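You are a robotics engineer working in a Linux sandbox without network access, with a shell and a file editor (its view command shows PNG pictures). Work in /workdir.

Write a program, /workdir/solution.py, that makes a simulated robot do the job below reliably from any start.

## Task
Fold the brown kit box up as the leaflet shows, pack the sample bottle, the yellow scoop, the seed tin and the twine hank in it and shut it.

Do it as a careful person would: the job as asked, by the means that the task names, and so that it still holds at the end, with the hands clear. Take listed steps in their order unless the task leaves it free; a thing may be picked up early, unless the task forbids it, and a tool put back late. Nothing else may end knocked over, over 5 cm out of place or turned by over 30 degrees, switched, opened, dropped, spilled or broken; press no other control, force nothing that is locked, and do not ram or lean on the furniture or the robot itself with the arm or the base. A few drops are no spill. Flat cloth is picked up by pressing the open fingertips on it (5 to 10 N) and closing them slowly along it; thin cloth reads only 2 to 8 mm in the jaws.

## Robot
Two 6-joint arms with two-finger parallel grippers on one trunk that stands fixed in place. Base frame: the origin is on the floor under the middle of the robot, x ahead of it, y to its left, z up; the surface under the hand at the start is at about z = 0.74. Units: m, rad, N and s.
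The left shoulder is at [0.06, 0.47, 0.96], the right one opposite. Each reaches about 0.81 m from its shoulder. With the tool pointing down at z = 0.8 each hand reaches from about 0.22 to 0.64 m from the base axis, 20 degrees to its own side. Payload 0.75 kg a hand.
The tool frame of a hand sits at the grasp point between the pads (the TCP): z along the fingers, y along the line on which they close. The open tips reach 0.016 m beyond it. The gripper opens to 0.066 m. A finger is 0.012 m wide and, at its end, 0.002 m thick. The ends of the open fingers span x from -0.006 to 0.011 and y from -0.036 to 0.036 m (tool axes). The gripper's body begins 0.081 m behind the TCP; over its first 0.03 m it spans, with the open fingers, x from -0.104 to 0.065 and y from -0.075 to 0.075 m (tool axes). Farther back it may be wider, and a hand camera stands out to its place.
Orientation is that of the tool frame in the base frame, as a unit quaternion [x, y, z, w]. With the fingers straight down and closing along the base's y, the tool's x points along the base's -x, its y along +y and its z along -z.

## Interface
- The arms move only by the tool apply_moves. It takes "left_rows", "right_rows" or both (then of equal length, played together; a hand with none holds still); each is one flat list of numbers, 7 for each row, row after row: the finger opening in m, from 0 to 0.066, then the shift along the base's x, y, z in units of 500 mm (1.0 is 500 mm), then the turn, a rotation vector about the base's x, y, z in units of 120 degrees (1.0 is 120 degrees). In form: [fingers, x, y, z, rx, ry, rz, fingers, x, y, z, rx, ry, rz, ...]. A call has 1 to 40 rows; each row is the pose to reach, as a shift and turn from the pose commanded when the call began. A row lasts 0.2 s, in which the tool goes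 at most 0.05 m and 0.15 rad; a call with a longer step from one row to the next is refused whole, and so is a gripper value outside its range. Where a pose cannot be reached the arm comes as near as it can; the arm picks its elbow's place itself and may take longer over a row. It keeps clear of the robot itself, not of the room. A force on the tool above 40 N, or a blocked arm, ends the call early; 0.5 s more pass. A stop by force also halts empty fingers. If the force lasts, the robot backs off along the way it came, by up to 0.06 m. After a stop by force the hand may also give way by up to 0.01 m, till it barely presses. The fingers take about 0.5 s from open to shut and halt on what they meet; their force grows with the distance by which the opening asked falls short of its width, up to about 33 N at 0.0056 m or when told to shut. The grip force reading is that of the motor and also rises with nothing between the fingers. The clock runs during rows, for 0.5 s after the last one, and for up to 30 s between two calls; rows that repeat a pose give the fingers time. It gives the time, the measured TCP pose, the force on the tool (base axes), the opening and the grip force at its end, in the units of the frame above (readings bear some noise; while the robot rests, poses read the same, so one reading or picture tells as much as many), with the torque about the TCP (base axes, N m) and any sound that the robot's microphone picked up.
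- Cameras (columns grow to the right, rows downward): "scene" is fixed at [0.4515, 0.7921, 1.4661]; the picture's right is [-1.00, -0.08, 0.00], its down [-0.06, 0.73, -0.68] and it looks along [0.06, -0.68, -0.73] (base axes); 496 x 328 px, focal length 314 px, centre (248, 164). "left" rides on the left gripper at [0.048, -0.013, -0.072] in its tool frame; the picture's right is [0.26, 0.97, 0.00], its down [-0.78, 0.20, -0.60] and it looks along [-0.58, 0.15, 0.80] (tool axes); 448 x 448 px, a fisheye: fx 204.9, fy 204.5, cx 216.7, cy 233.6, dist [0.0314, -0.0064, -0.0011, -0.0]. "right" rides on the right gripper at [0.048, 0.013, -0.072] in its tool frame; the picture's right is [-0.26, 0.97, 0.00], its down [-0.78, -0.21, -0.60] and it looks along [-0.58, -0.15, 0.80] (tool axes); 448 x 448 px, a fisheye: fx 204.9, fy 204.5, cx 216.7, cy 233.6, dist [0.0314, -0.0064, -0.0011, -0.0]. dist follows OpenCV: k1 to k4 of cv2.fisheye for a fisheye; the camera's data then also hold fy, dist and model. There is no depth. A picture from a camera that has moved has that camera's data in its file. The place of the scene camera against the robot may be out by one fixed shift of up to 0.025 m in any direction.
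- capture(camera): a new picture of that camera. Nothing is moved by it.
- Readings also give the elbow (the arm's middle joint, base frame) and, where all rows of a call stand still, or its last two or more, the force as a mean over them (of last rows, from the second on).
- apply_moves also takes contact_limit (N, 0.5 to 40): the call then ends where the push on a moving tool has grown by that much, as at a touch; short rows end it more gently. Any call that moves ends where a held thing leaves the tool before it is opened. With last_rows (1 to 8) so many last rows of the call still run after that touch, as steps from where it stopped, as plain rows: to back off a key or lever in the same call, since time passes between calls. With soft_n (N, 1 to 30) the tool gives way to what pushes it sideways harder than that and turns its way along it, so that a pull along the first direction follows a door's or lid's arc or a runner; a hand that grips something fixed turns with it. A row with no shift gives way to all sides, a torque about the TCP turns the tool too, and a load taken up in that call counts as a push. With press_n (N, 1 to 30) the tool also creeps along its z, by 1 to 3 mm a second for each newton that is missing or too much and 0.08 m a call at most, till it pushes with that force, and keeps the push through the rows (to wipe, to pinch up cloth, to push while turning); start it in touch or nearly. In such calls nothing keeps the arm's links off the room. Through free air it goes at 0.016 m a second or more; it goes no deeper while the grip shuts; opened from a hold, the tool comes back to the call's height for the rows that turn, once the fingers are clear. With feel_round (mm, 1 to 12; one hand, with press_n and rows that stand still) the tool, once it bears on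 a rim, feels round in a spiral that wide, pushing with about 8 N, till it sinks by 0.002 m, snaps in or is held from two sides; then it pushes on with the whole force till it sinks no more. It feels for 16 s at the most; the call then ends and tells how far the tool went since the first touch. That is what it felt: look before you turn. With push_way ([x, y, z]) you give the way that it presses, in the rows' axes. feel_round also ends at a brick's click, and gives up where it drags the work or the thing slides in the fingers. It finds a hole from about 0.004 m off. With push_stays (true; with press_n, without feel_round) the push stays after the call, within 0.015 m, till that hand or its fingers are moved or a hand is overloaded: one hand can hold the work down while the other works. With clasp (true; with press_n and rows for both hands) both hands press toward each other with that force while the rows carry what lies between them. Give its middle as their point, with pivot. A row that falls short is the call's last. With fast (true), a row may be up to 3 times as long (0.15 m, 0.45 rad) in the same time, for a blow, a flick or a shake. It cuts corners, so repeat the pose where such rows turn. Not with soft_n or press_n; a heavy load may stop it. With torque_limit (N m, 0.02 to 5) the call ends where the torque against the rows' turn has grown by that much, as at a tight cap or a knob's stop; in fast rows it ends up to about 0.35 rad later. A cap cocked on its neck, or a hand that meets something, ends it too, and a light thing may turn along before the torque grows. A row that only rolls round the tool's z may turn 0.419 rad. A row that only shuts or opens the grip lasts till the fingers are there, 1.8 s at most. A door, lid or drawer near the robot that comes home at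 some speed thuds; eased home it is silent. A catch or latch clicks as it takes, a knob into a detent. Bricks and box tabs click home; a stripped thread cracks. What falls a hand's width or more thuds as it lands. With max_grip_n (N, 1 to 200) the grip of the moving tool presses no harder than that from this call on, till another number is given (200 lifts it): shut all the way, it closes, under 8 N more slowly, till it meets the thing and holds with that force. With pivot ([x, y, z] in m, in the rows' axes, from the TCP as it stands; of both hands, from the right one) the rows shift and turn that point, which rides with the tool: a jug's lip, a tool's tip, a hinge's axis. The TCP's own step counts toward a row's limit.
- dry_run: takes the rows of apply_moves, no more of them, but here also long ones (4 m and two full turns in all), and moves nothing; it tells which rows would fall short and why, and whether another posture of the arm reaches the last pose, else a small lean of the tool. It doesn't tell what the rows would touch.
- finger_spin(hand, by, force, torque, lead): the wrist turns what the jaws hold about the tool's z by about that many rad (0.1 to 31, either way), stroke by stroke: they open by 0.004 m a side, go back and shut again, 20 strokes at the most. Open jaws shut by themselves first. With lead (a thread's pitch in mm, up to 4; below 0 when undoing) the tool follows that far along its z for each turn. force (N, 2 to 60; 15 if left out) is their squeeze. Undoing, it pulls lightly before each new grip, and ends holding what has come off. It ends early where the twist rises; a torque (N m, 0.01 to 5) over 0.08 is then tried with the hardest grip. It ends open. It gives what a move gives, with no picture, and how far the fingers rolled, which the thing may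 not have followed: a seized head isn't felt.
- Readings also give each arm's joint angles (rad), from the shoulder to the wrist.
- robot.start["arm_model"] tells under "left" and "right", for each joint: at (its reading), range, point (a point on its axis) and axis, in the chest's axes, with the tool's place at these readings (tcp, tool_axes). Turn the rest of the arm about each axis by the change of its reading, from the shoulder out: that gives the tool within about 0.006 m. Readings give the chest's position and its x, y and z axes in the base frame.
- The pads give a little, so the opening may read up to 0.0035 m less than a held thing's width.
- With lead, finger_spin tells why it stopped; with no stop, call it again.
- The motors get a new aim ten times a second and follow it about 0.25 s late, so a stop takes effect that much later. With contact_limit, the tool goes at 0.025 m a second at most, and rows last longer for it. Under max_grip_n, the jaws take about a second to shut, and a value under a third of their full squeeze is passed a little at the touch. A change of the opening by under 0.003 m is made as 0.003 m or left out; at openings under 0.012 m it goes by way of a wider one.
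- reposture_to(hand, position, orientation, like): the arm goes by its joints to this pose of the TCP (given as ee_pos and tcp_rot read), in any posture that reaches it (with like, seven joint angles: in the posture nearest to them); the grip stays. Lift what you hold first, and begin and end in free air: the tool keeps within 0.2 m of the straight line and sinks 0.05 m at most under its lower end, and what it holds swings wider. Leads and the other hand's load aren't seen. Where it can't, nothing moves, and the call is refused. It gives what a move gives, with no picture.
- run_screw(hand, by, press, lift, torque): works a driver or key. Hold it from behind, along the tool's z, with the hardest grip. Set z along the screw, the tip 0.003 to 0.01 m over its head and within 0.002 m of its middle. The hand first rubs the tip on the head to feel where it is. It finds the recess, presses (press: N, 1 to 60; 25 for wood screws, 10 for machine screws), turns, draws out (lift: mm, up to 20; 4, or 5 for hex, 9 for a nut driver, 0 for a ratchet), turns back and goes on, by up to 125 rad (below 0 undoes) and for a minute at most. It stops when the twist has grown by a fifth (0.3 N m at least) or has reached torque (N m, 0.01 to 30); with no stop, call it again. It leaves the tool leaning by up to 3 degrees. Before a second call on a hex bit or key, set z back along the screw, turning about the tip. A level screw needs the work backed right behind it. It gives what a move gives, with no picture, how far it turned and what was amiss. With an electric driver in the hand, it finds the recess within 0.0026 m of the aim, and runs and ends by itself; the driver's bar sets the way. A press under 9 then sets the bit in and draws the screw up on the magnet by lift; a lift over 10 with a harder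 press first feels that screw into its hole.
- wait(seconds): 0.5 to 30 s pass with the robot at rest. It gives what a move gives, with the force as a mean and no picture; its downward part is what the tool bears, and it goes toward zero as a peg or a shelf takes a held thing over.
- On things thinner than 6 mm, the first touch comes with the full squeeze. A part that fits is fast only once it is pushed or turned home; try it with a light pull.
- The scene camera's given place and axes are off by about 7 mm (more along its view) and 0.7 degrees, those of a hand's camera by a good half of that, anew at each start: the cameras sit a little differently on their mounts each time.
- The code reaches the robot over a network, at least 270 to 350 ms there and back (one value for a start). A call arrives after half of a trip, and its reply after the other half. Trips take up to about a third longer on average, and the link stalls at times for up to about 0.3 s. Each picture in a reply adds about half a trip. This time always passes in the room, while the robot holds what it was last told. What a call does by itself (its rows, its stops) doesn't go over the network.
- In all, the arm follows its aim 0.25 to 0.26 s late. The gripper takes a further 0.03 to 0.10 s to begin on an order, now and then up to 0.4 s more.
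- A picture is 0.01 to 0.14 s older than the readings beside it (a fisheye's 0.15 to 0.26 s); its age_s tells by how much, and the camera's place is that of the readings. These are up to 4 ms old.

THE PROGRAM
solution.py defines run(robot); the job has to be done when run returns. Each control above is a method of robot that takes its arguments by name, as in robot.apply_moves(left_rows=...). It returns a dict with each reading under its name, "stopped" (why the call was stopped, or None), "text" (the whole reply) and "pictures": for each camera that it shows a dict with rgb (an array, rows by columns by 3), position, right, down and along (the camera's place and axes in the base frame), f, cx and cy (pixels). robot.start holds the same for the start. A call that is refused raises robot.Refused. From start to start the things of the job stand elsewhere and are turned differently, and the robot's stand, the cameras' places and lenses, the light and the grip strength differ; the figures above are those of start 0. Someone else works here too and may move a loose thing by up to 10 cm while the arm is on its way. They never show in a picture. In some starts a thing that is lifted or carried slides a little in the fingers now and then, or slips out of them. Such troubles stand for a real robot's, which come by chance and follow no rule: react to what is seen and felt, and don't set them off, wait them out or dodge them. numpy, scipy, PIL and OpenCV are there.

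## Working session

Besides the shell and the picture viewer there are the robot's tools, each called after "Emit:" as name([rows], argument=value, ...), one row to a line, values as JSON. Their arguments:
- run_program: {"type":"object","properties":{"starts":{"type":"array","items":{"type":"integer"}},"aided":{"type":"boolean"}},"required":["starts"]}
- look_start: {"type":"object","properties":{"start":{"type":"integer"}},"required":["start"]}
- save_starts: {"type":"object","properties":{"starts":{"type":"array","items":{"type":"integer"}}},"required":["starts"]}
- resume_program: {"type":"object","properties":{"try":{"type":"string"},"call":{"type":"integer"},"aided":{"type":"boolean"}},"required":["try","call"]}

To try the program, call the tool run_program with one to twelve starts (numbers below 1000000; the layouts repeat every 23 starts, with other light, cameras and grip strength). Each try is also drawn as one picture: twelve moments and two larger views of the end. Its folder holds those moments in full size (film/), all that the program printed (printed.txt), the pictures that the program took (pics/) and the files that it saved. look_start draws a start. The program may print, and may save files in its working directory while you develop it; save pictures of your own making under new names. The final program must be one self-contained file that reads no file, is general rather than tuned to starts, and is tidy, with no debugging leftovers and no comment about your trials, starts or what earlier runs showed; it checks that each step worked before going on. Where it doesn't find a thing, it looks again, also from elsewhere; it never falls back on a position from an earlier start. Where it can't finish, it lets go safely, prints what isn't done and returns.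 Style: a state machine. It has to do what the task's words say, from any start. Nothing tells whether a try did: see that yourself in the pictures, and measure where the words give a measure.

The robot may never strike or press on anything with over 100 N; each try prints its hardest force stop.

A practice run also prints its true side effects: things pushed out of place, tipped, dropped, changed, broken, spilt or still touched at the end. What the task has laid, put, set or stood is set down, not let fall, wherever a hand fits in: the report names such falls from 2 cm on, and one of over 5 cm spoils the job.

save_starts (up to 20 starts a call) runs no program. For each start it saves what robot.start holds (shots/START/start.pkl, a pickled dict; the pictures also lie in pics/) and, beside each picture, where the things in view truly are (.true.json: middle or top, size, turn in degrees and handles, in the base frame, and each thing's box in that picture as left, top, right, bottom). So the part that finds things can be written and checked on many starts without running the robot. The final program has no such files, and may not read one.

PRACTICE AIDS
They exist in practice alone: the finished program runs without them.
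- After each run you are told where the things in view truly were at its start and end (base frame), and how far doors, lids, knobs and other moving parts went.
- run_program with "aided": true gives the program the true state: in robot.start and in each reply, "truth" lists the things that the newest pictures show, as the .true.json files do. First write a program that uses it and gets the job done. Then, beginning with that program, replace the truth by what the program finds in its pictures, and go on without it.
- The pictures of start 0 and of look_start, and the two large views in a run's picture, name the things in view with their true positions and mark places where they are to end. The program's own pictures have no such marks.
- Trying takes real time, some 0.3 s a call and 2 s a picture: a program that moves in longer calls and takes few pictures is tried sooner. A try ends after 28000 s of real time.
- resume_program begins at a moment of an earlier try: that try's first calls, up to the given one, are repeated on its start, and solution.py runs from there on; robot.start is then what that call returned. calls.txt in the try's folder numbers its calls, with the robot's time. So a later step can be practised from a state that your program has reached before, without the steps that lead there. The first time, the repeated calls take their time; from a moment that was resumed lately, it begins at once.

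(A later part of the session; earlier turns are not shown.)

```bash
cd /workdir && ls -la . dev && cat dev/lib4.py
```

```text
.:
total 108
drwxr-xr-x  8 agent agent  4096 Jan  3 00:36 .
drwxr-xr-x 22 root  root   4096 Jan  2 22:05 ..
drwxr-xr-x  2 agent agent  4096 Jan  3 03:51 dev
-rw-r--r--  1 agent agent   767 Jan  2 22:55 kin0.py
-rw-r--r--  1 agent agent   201 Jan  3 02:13 last.sh
-rw-r--r--  1 agent agent    32 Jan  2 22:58 mk.sh
drwxr-xr-x  2 agent agent  4096 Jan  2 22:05 pics
drwxr-xr-x 45 agent agent  4096 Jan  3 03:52 runs
-rw-r--r--  1 agent agent   783 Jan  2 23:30 sheet.py
drwxr-xr-x 25 agent agent  4096 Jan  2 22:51 shots
-rw-r--r--  1 agent agent 35821 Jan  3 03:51 solution.py
drwxr-xr-x  3 agent agent  4096 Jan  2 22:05 start0
-rw-r--r--  1 agent agent   944 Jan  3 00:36 t.py
-rw-r--r--  1 agent agent  1007 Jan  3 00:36 t2.py
-rw-r--r--  1 agent agent   818 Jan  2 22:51 tl.py
-rw-r--r--  1 agent agent   839 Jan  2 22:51 tl2.py
drwxr-xr-x  2 agent agent  4096 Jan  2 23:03 v

dev:
total 176
drwxr-xr-x 2 agent agent  4096 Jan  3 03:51 .
drwxr-xr-x 8 agent agent  4096 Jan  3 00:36 ..
-rw-r--r-- 1 agent agent   989 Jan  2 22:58 e1.py
-rw-r--r-- 1 agent agent  1079 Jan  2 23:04 e2.py
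-rw-r--r-- 1 agent agent  1434 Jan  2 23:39 e3.py
-rw-r--r-- 1 agent agent  1663 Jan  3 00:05 e4.py
-rw-r--r-- 1 agent agent  1104 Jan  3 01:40 e5.py
-rw-r--r-- 1 agent agent  1220 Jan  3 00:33 e6.py
-rw-r--r-- 1 agent agent  1510 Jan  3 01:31 e7.py
-rw-r--r-- 1 agent agent  1858 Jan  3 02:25 e8.py
-rw-r--r-- 1 agent agent   521 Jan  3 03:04 e9.py
-rw-r--r-- 1 agent agent  8994 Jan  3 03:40 exp.py
-rw-r--r-- 1 agent agent  3620 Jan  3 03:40 f1.py
-rw-r--r-- 1 agent agent  1738 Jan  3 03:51 f2.py
-rw-r--r-- 1 agent agent  2811 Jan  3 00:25 fing.py
-rw-r--r-- 1 agent agent  1540 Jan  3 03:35 fit1.py
-rw-r--r-- 1 agent agent   988 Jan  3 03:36 fit2.py
-rw-r--r-- 1 agent agent  1003 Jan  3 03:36 fit3.py
-rw-r--r-- 1 agent agent   792 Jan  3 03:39 fit4.py
-rw-r--r-- 1 agent agent  1390 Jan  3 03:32 id1.py
-rw-r--r-- 1 agent agent  4655 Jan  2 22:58 lib0.py
-rw-r--r-- 1 agent agent 10189 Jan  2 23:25 lib1.py
-rw-r--r-- 1 agent agent 16330 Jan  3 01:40 lib2.py
-rw-r--r-- 1 agent agent 11462 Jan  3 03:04 lib3.py
-rw-r--r-- 1 agent agent 12311 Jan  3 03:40 lib4.py
-rw-r--r-- 1 agent agent   396 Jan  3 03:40 pc.py
-rw-r--r-- 1 agent agent   876 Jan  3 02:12 t1.py
-rw-r--r-- 1 agent agent  9158 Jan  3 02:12 trk.py
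-rw-r--r-- 1 agent agent   817 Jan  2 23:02 vis0.py
import math, pickle, re
import numpy as np
import cv2
from scipy.spatial.transform import Rotation as Rot
from scipy.optimize import least_squares
from scipy.ndimage import map_coordinates,gaussian_filter
np.set_printoptions(precision=4,suppress=True,linewidth=200)
rad=math.radians
def Rx(a): c,s=math.cos(a),math.sin(a);return np.array([[1,0,0],[0,c,-s],[0,s,c]])
def Ry(a): c,s=math.cos(a),math.sin(a);return np.array([[c,0,s],[0,1,0],[-s,0,c]])
def Rz(a): c,s=math.cos(a),math.sin(a);return np.array([[c,-s,0],[s,c,0],[0,0,1]])
def rv(R): return Rot.from_matrix(R).as_rotvec()
def mat(v): return Rot.from_rotvec(v).as_matrix()
DOWN=np.diag([-1.,1.,-1.])
SH={'left':np.array([0.06,0.47,0.96]),'right':np.array([0.06,-0.47,0.96])}
SG={'left':-1,'right':1}
LO=np.array([-3.054,-1.815,0.035,-3.054,-1.832,-3.054]);HI=np.array([3.054,1.2217,3.106,3.054,2.199,3.054])
def fk(h,q):
    s=SG[h];R1=Rz(s*q[0]);R2=R1@Ry(q[1]);R3=R2@Ry(q[2]);R=R3@Rz(s*q[3])@Ry(q[4])@Rz(s*q[5])
    e=SH[h]+R2@[0.0596,0,0.3];w=e+R3@[0,0,0.3]
    return w+R@[0,0,0.1997],R
def ik(h,p,R,near=None):
    s=SG[h];w=np.asarray(p)-0.1997*R[:,2]-SH[h]
    a1=math.atan2(w[1],w[0]);r=math.hypot(w[0],w[1]);D=math.hypot(r,w[2]);L1=0.30586
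    c=(L1*L1+D*D-0.09)/(2*L1*D)
    if abs(c)>1: return None
    u=math.atan2(r,w[2])-math.acos(c);psi=math.atan2(r-L1*math.sin(u),w[2]-L1*math.cos(u))
    M=(Rz(a1)@Ry(psi)).T@R
    q5=math.acos(max(-1,min(1,M[2,2])));a4=math.atan2(M[1,2],M[0,2]);a6=math.atan2(M[2,1],-M[2,0])
    q=np.array([s*a1,u-0.1961,psi-u+0.1961,s*a4,q5,s*a6])
    if near is not None:
        best=None
        for c in (q,q*[1,1,1,1,-1,1]+[0,0,0,math.pi,0,math.pi]):
            c=near+(c-near+math.pi)%(2*math.pi)-math.pi
            if best is None or abs(c-near).sum()<abs(best-near).sum(): best=c
        q=best
    return q
KJ=np.array([105,127,225,45,88,10.]);DEAD=np.array([2.8,18.6,7,2.7,3.7,3])/1000;FRIC=np.array([.25,2.32,1.6,.09,.32,.03])
def jac(h,q):
    s=SG[h];R2=Rz(s*q[0])@Ry(q[1]);R3=R2@Ry(q[2]);R4=R3@Rz(s*q[3]);Z=(R4@Ry(q[4]))[:,2]
    e=R2@[0.0596,0,0.3];w=e+R3[:,2]*0.3;p=w+Z*0.1997;ax=np.array([[0,0,s],R2[:,1],R2[:,1],s*R3[:,2],R4[:,1],s*Z])
    return np.r_[np.cross(ax,[p,p,p-e,p-w,p-w,p-w]).T,ax.T]
def sag(h,q):
    a,b=math.sin(q[1]),math.sin(q[1]+q[2]);return -1.4*jac(h,q)[2]/KJ+[0,0.017*a+0.0133*b,0.004*b,0,0,0]
def bias(q):
    a,b=math.sin(q[1]),math.sin(q[1]+q[2]);return np.array([0,-.66*a-.55*b,-.29*b,0,0,0])
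LOGF=open('out.txt','w') if __name__!='__main__' else None
def log(*a):
    print(*a,file=LOGF,flush=True)
class Stop(Exception): pass
class Arm:
    def __init__(s,h):
        s.h=h;s.mid=np.zeros(6);s.w=np.zeros(6);s.s=np.zeros(6);s.still=np.zeros(6);s.lost=True
        s.dp=np.zeros(3);s.D=np.eye(3);s.g=0.066
class Bot:
    def __init__(s,robot,state=None):
        s.r=robot;s.last=robot.start;s.log=[];s.calls=[];s.T={};s.A={h:Arm(h) for h in SH}
        for h,a in s.A.items(): s.resync(h);a.g=s.last[h+'_gripper_width']
        s.upd(robot.start);s.trk=Tracker();s.seen={}
    def upd(s,r):
        for t in r.get('truth',[]) or []: s.T[t['name'].replace('brown kit box ','')]=t
    def qm(s,h):
        q=np.array(s.last[h+'_joint angles'])[[0,1,3,4,5,6]]
        return ik(h,s.last[h+'_ee_pos'],fk(h,q)[1],q)
    def meas(s,h):
        return np.array(s.last[h+'_ee_pos']),fk(h,np.array(s.last[h+'_joint angles'])[[0,1,3,4,5,6]])[1]
    def true(s,h):
        a=s.A[h];p,R=s.meas(h);return p+a.dp,a.D@R
    def read(s,h): return np.array(s.last.get(h+'_mean force',s.last[h+'_contact_force']))
    def felt(s,h,sign=None):
        q=s.qm(h);return s.read(h)+(np.linalg.inv(jac(h,q).T)@(FRIC*(s.A[h].s if sign is None else sign)+bias(q)))[:3]
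    def resync(s,h):
        a=s.A[h];q=s.qm(h);F=s.read(h);M=np.array(s.last[h+'_moment'])-np.cross(0.1997*fk(h,q)[1][:,2],F)
        a.cmd=fk(h,q-sag(h,q)-(jac(h,q).T@np.r_[F,M]+bias(q))/KJ);a.q=q;a.pose=s.true(h);a.s=np.zeros(6);a.w=np.zeros(6);a.lost=True
    def repost(s,h,p,R):
        a=s.A[h];q=ik(h,p-a.dp,a.D.T@R);c=fk(h,q-sag(h,q))
        s.last=s.r.reposture_to(hand=h,position=[float(x) for x in c[0]],orientation=[float(x) for x in Rot.from_matrix(c[1]).as_quat()],like=[float(x) for x in np.insert(q,2,0)])
        a.cmd=c;a.q=q;a.pose=(np.array(p,float),R);a.s=np.zeros(6);a.mid[:]=0;a.lost=False
    def expand(s,h,wps,v,w):
        a=s.A[h];p,R=a.pose;g=a.g;out=[];W=a.w
        for wp in wps:
            p1=p if wp[0] is None else np.asarray(wp[0],float);R1=R if wp[1] is None else wp[1];g1=g if len(wp)<3 or wp[2] is None else wp[2]
            d=rv(R1@R.T);n=max(1,math.ceil(np.linalg.norm(p1-p)/v-1e-6),math.ceil(np.linalg.norm(d)/w-1e-6),wp[3] if len(wp)>3 else 1)
            W1=wp[4] if len(wp)>4 else W if wp[0] is None else np.zeros(6)
            for i in range(1,n+1): out.append((p+(p1-p)*i/n,mat(d*i/n)@R,g+(g1-g)*i/n,W+(W1-W)*i/n))
            p,R,g,W=p1,R1,g1,W1
        return out
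    def move(s,v=0.024,w=0.11,opts={},adapt=False,go_on=True,**hs):
        seq={h:s.expand(h,x,v,w) for h,x in hs.items()};n=max(len(x) for x in seq.values());aims={};plan={}
        for h,x in seq.items():
            x+=[x[-1]]*(n-len(x));a=s.A[h];q=a.q;plan[h]=[]
            for p,R,g,W in x:
                q=ik(h,p-a.dp,a.D.T@R,q)
                if q is None or (q>HI).any() or (q<LO).any() or abs(q[4])<0.2: raise RuntimeError(f'unreachable {h} {p} {q}')
                plan[h].append(q)
        for h,x in seq.items():
            a=s.A[h];aims[h]=[]
            for q,(p,R,g,W) in zip(plan[h],x):
                dq=q-a.q;a.still=np.where(abs(dq)<0.0005,a.still+1,0);a.s=np.clip(a.s+dq/0.002,-1,1)
                if np.linalg.norm(W[:3])>1: a.s=np.where(a.still>1,a.s*0.3,a.s)
                a.q=q;aims[h].append(fk(h,q-a.mid-sag(h,q)+DEAD*a.s+jac(h,q).T@W/KJ)+(g,))
            a.pose=x[-1][:2];a.g=x[-1][2];a.w=x[-1][3]
        i=0;rows={h:[] for h in seq};prev={h:s.A[h].cmd for h in seq}
        for k in range(n):
            m=max(max(np.linalg.norm(aims[h][k][0]-prev[h][0])/0.048,np.linalg.norm(rv(aims[h][k][1]@prev[h][1].T))/0.145) for h in seq);m=max(1,math.ceil(m))
            for h in seq:
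                p,R,g=aims[h][k];p0,R0=prev[h][:2];d=rv(R@R0.T)
                rows[h]+=[(p0+(p-p0)*j/m,mat(d*j/m)@R0,g) for j in range(1,m+1)];prev[h]=aims[h][k]
        n=len(next(iter(rows.values())))
        while i<n:
            k=min(n,i+40)
            for h,x in rows.items():
                for j in range(i,k):
                    if np.linalg.norm(rv(x[j][1]@s.A[h].cmd[1].T))>2.6: k=j;break
            arg={}
            for h,x in rows.items():
                p0,R0=s.A[h].cmd;r=[]
                for p,R,g in x[i:k]: r+=[min(0.066,max(0.,float(g)))]+list(map(float,(p-p0)/0.5))+list(map(float,rv(R@R0.T)/rad(120)))
                arg[h+'_rows']=r
            s.last=s.r.apply_moves(**arg,**opts)
            for h,x in rows.items(): s.A[h].cmd=x[k-1][:2]
            for l in s.last['text'].split('\n'):
                if not l.startswith(('clock','left_','right_','chest','left joints','right joints','stops so')): log('  !',l[11:95] if l.startswith('stopped') else l[:150],k-i)
            if s.last['stopped']:
                keep={h:(s.A[h].pose,s.A[h].q,s.A[h].w) for h in seq}
                for h in seq: s.resync(h)
                if not('held thing' in s.last['text'] and go_on): return False
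                for h in seq: s.A[h].pose,s.A[h].q,s.A[h].w=keep[h]
                j=int(re.search(r'stopped in row (\d+)',s.last['text']).group(1));i=min(i+j,n-1)
                while max(max(np.linalg.norm(rows[h][i][0]-s.A[h].cmd[0])/0.048,np.linalg.norm(rv(rows[h][i][1]@s.A[h].cmd[1].T))/0.145) for h in seq)>1:
                    for h in seq: (p,R,g),(p0,R0)=rows[h][i],s.A[h].cmd;rows[h].insert(i,((p+p0)/2,mat(rv(R@R0.T)/2)@R0,g))
                    n+=1
                continue
            i=k
        for h in seq:
            a=s.A[h];e=s.qm(h)-a.q
            s.calls.append(dict(h=h,q=a.q.copy(),e=e,s=a.s.copy(),aim=a.q-a.mid+DEAD*a.s,adapt=adapt,F=s.last.get(h+'_mean force')))
            if adapt: a.mid=0.5*a.mid+0.5*(a.mid+e)*(1 if a.lost else 0.7)
        return True
    def cap(s,c,tag=''):
        r=s.r.capture(camera=c);s.upd(r);pic=r['pictures'][c]
        s.log.append(dict(cam=c,tag=tag,pic=pic,truth=r.get('truth'),last={k:v for k,v in s.last.items() if k not in('pictures','truth','text')}))
        return pic
    def save(s): pickle.dump(s.log,open('log.pkl','wb'));pickle.dump(s.calls,open('calls.pkl','wb'))
    def st(s,h,tag=''):
        p,R=s.true(h);c,C=s.A[h].pose
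        log(tag,h[0],'z',p[2].round(4),'err',((p-c)*1000).round(1),np.degrees(rv(R@C.T)).round(1),'F',np.array(s.last.get(h+'_mean force',s.last[h+'_contact_force'])).round(0),'g',s.last[h+'_gripper_width'],s.last[h+'_grasp_force'])
    def angles(s):
        b=s.T['brown kit box']
        log('   box',b['centre'],b['yaw'],b['tilt'],{''.join(x[0] for x in n.split()):t['now'] for n,t in s.T.items() if 'now' in t and abs(t['now'])>0.5})
    def frame(s):
        c,R=s.trk.box();return c/1000,R
def project(pic,P,pose=None):
    C=np.array([pic['right'],pic['down'],pic['along']]);o=pic['position']
    if pose is not None: o,C=pose[0],pose[1].T
    X=(np.asarray(P)-o)@C.T
    if 'dist' in pic:
        r=np.hypot(X[...,0],X[...,1]);th=np.arctan2(r,X[...,2]);k=pic['dist'];t2=th*th
        s=th*(1+t2*(k[0]+t2*(k[1]+t2*(k[2]+t2*k[3]))))/np.maximum(r,1e-9)
        return np.stack([pic['f']*X[...,0]*s+pic['cx'],pic['fy']*X[...,1]*s+pic['cy']],-1)
    return np.stack([pic['f']*X[...,0]/X[...,2]+pic['cx'],pic['f']*X[...,1]/X[...,2]+pic['cy']],-1)
FINGER=np.array([[[1.4,-59.8,16],[9.8,-33,16],[-0.4,-33,16],[-36.4,-46.1,16]],[[1.7,68.9,16],[9.8,33,16],[-0.4,33,16],[-32.1,53.8,16]]])/1000
def mountfit(B,h,pic):
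    p,R=B.meas(h);o=R.T@(pic['position']-p);C=R.T@np.array([pic['right'],pic['down'],pic['along']]).T
    P=[];N=[];F=[];sg=np.array([1,-SG[h],1]);half=B.last[h+'_gripper_width']/2
    for f in (0,1):
        m=FINGER[f]*sg;m[:,1]-=np.sign(m[1,1])*(0.033-half);cen=m.mean(0)
        for a,b,ts in ((m[1],m[0],np.arange(1.5,12,1)),(m[1],m[2],np.arange(2,8.5,0.6)),(m[2],m[3],np.arange(2,14,1.2))):
            d=(b-a)/np.linalg.norm(b-a);n=np.array([d[1],-d[0],0]);n*=np.sign(n@(a-cen))
            for t in ts: P.append(a+d*t/1000);N.append(n);F.append(d)
    P=np.array(P);N=np.array(N);F=np.array(F);S=pic['rgb'].astype(float).sum(2);I=gaussian_filter(np.log(S+30),0.6);S=gaussian_filter(S,0.5)
    pr=lambda X,d:project(pic,X,(o+d,C));u=pr(P,0);t=pr(P+F*5e-4,0)-u;n=np.c_[t[:,1],-t[:,0]];n/=np.linalg.norm(n,axis=1)[:,None];n*=np.sign((n*(pr(P+N*5e-4,0)-u)).sum(1))[:,None]
    g=lambda I,q:map_coordinates(I,[q[...,1],q[...,0]],order=1)
    a=np.arange(-9,9.1,1.0)/1000;ds=np.stack(np.meshgrid(a,a,a*1.6),-1).reshape(-1,3)@C.T;u=project(pic,P-ds[:,None],(o,C))
    sc=np.clip(g(I,u+2.5*n)-g(I,u-2.5*n),-.5,.7).mean(1)+np.clip(g(I,u+n)-g(I,u-n),-.5,.7).mean(1);d=ds[sc.argmax()]
    for i in range(3):
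        s=np.arange(-3,3.01,.25);u=pr(P,d);w=np.maximum(np.gradient(g(S,u[:,None]+n[:,None]*s[:,None]),axis=1),0)**2+1e-9;E=u+n*((w*s).sum(1)/w.sum(1))[:,None]
        r=least_squares(lambda x:((pr(P,x/1000)-E)*n).sum(1),d*1000,loss='cauchy',f_scale=0.5);d=r.x/1000
    B.A[h].mount=d;log('mount',h,(d*1000).round(1),sc.max().round(2),np.median(abs(r.fun)).round(2))
class Crease:
    def __init__(s,c,Rb,at,out,cam):
        s.o=c+Rb@np.array([at[0],at[1],0])/1000;s.ex=Rb@np.array([out[0],out[1],0.]);s.xt=Rb@np.array([cam[0],cam[1],0.])
    def pose(s,x,z,tilt,g,gc=None,side=-1,N=0,n=1,T=0,on=None):
        t=rad(tilt);Z=s.ex*math.sin(t)-np.array([0,0,math.cos(t)]);u=s.ex*math.cos(t)+np.array([0,0,math.sin(t)])
        R=np.array([s.xt,np.cross(Z,s.xt),Z]).T
        arm=(side*u*g/2+16*Z+4.7*s.xt)/1000;F=np.array([0,0,-N])-T*s.ex
        return s.o+(s.ex*x+np.array([0,0,z]))/1000-arm,R,(g if gc is None else gc)/1000,n,np.r_[F,np.cross(arm if on is None else arm+(on-side)*u*g/2000,F)]
    def tips(s,B,h):
        p,R=B.true(h);g=B.last[h+'_gripper_width'];out=[]
        for k in (1,-1):
            t=p+R@[0.0047,k*g/2,0.016]-s.o;out.append([round(float(t@s.ex*1000),1),round(float(t[2]*1000),1)])
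        return sorted(out)
    def tilt(s,B,h):
        Z=B.true(h)[1][:,2];return math.degrees(math.atan2(Z@s.ex,-Z[2]))
```

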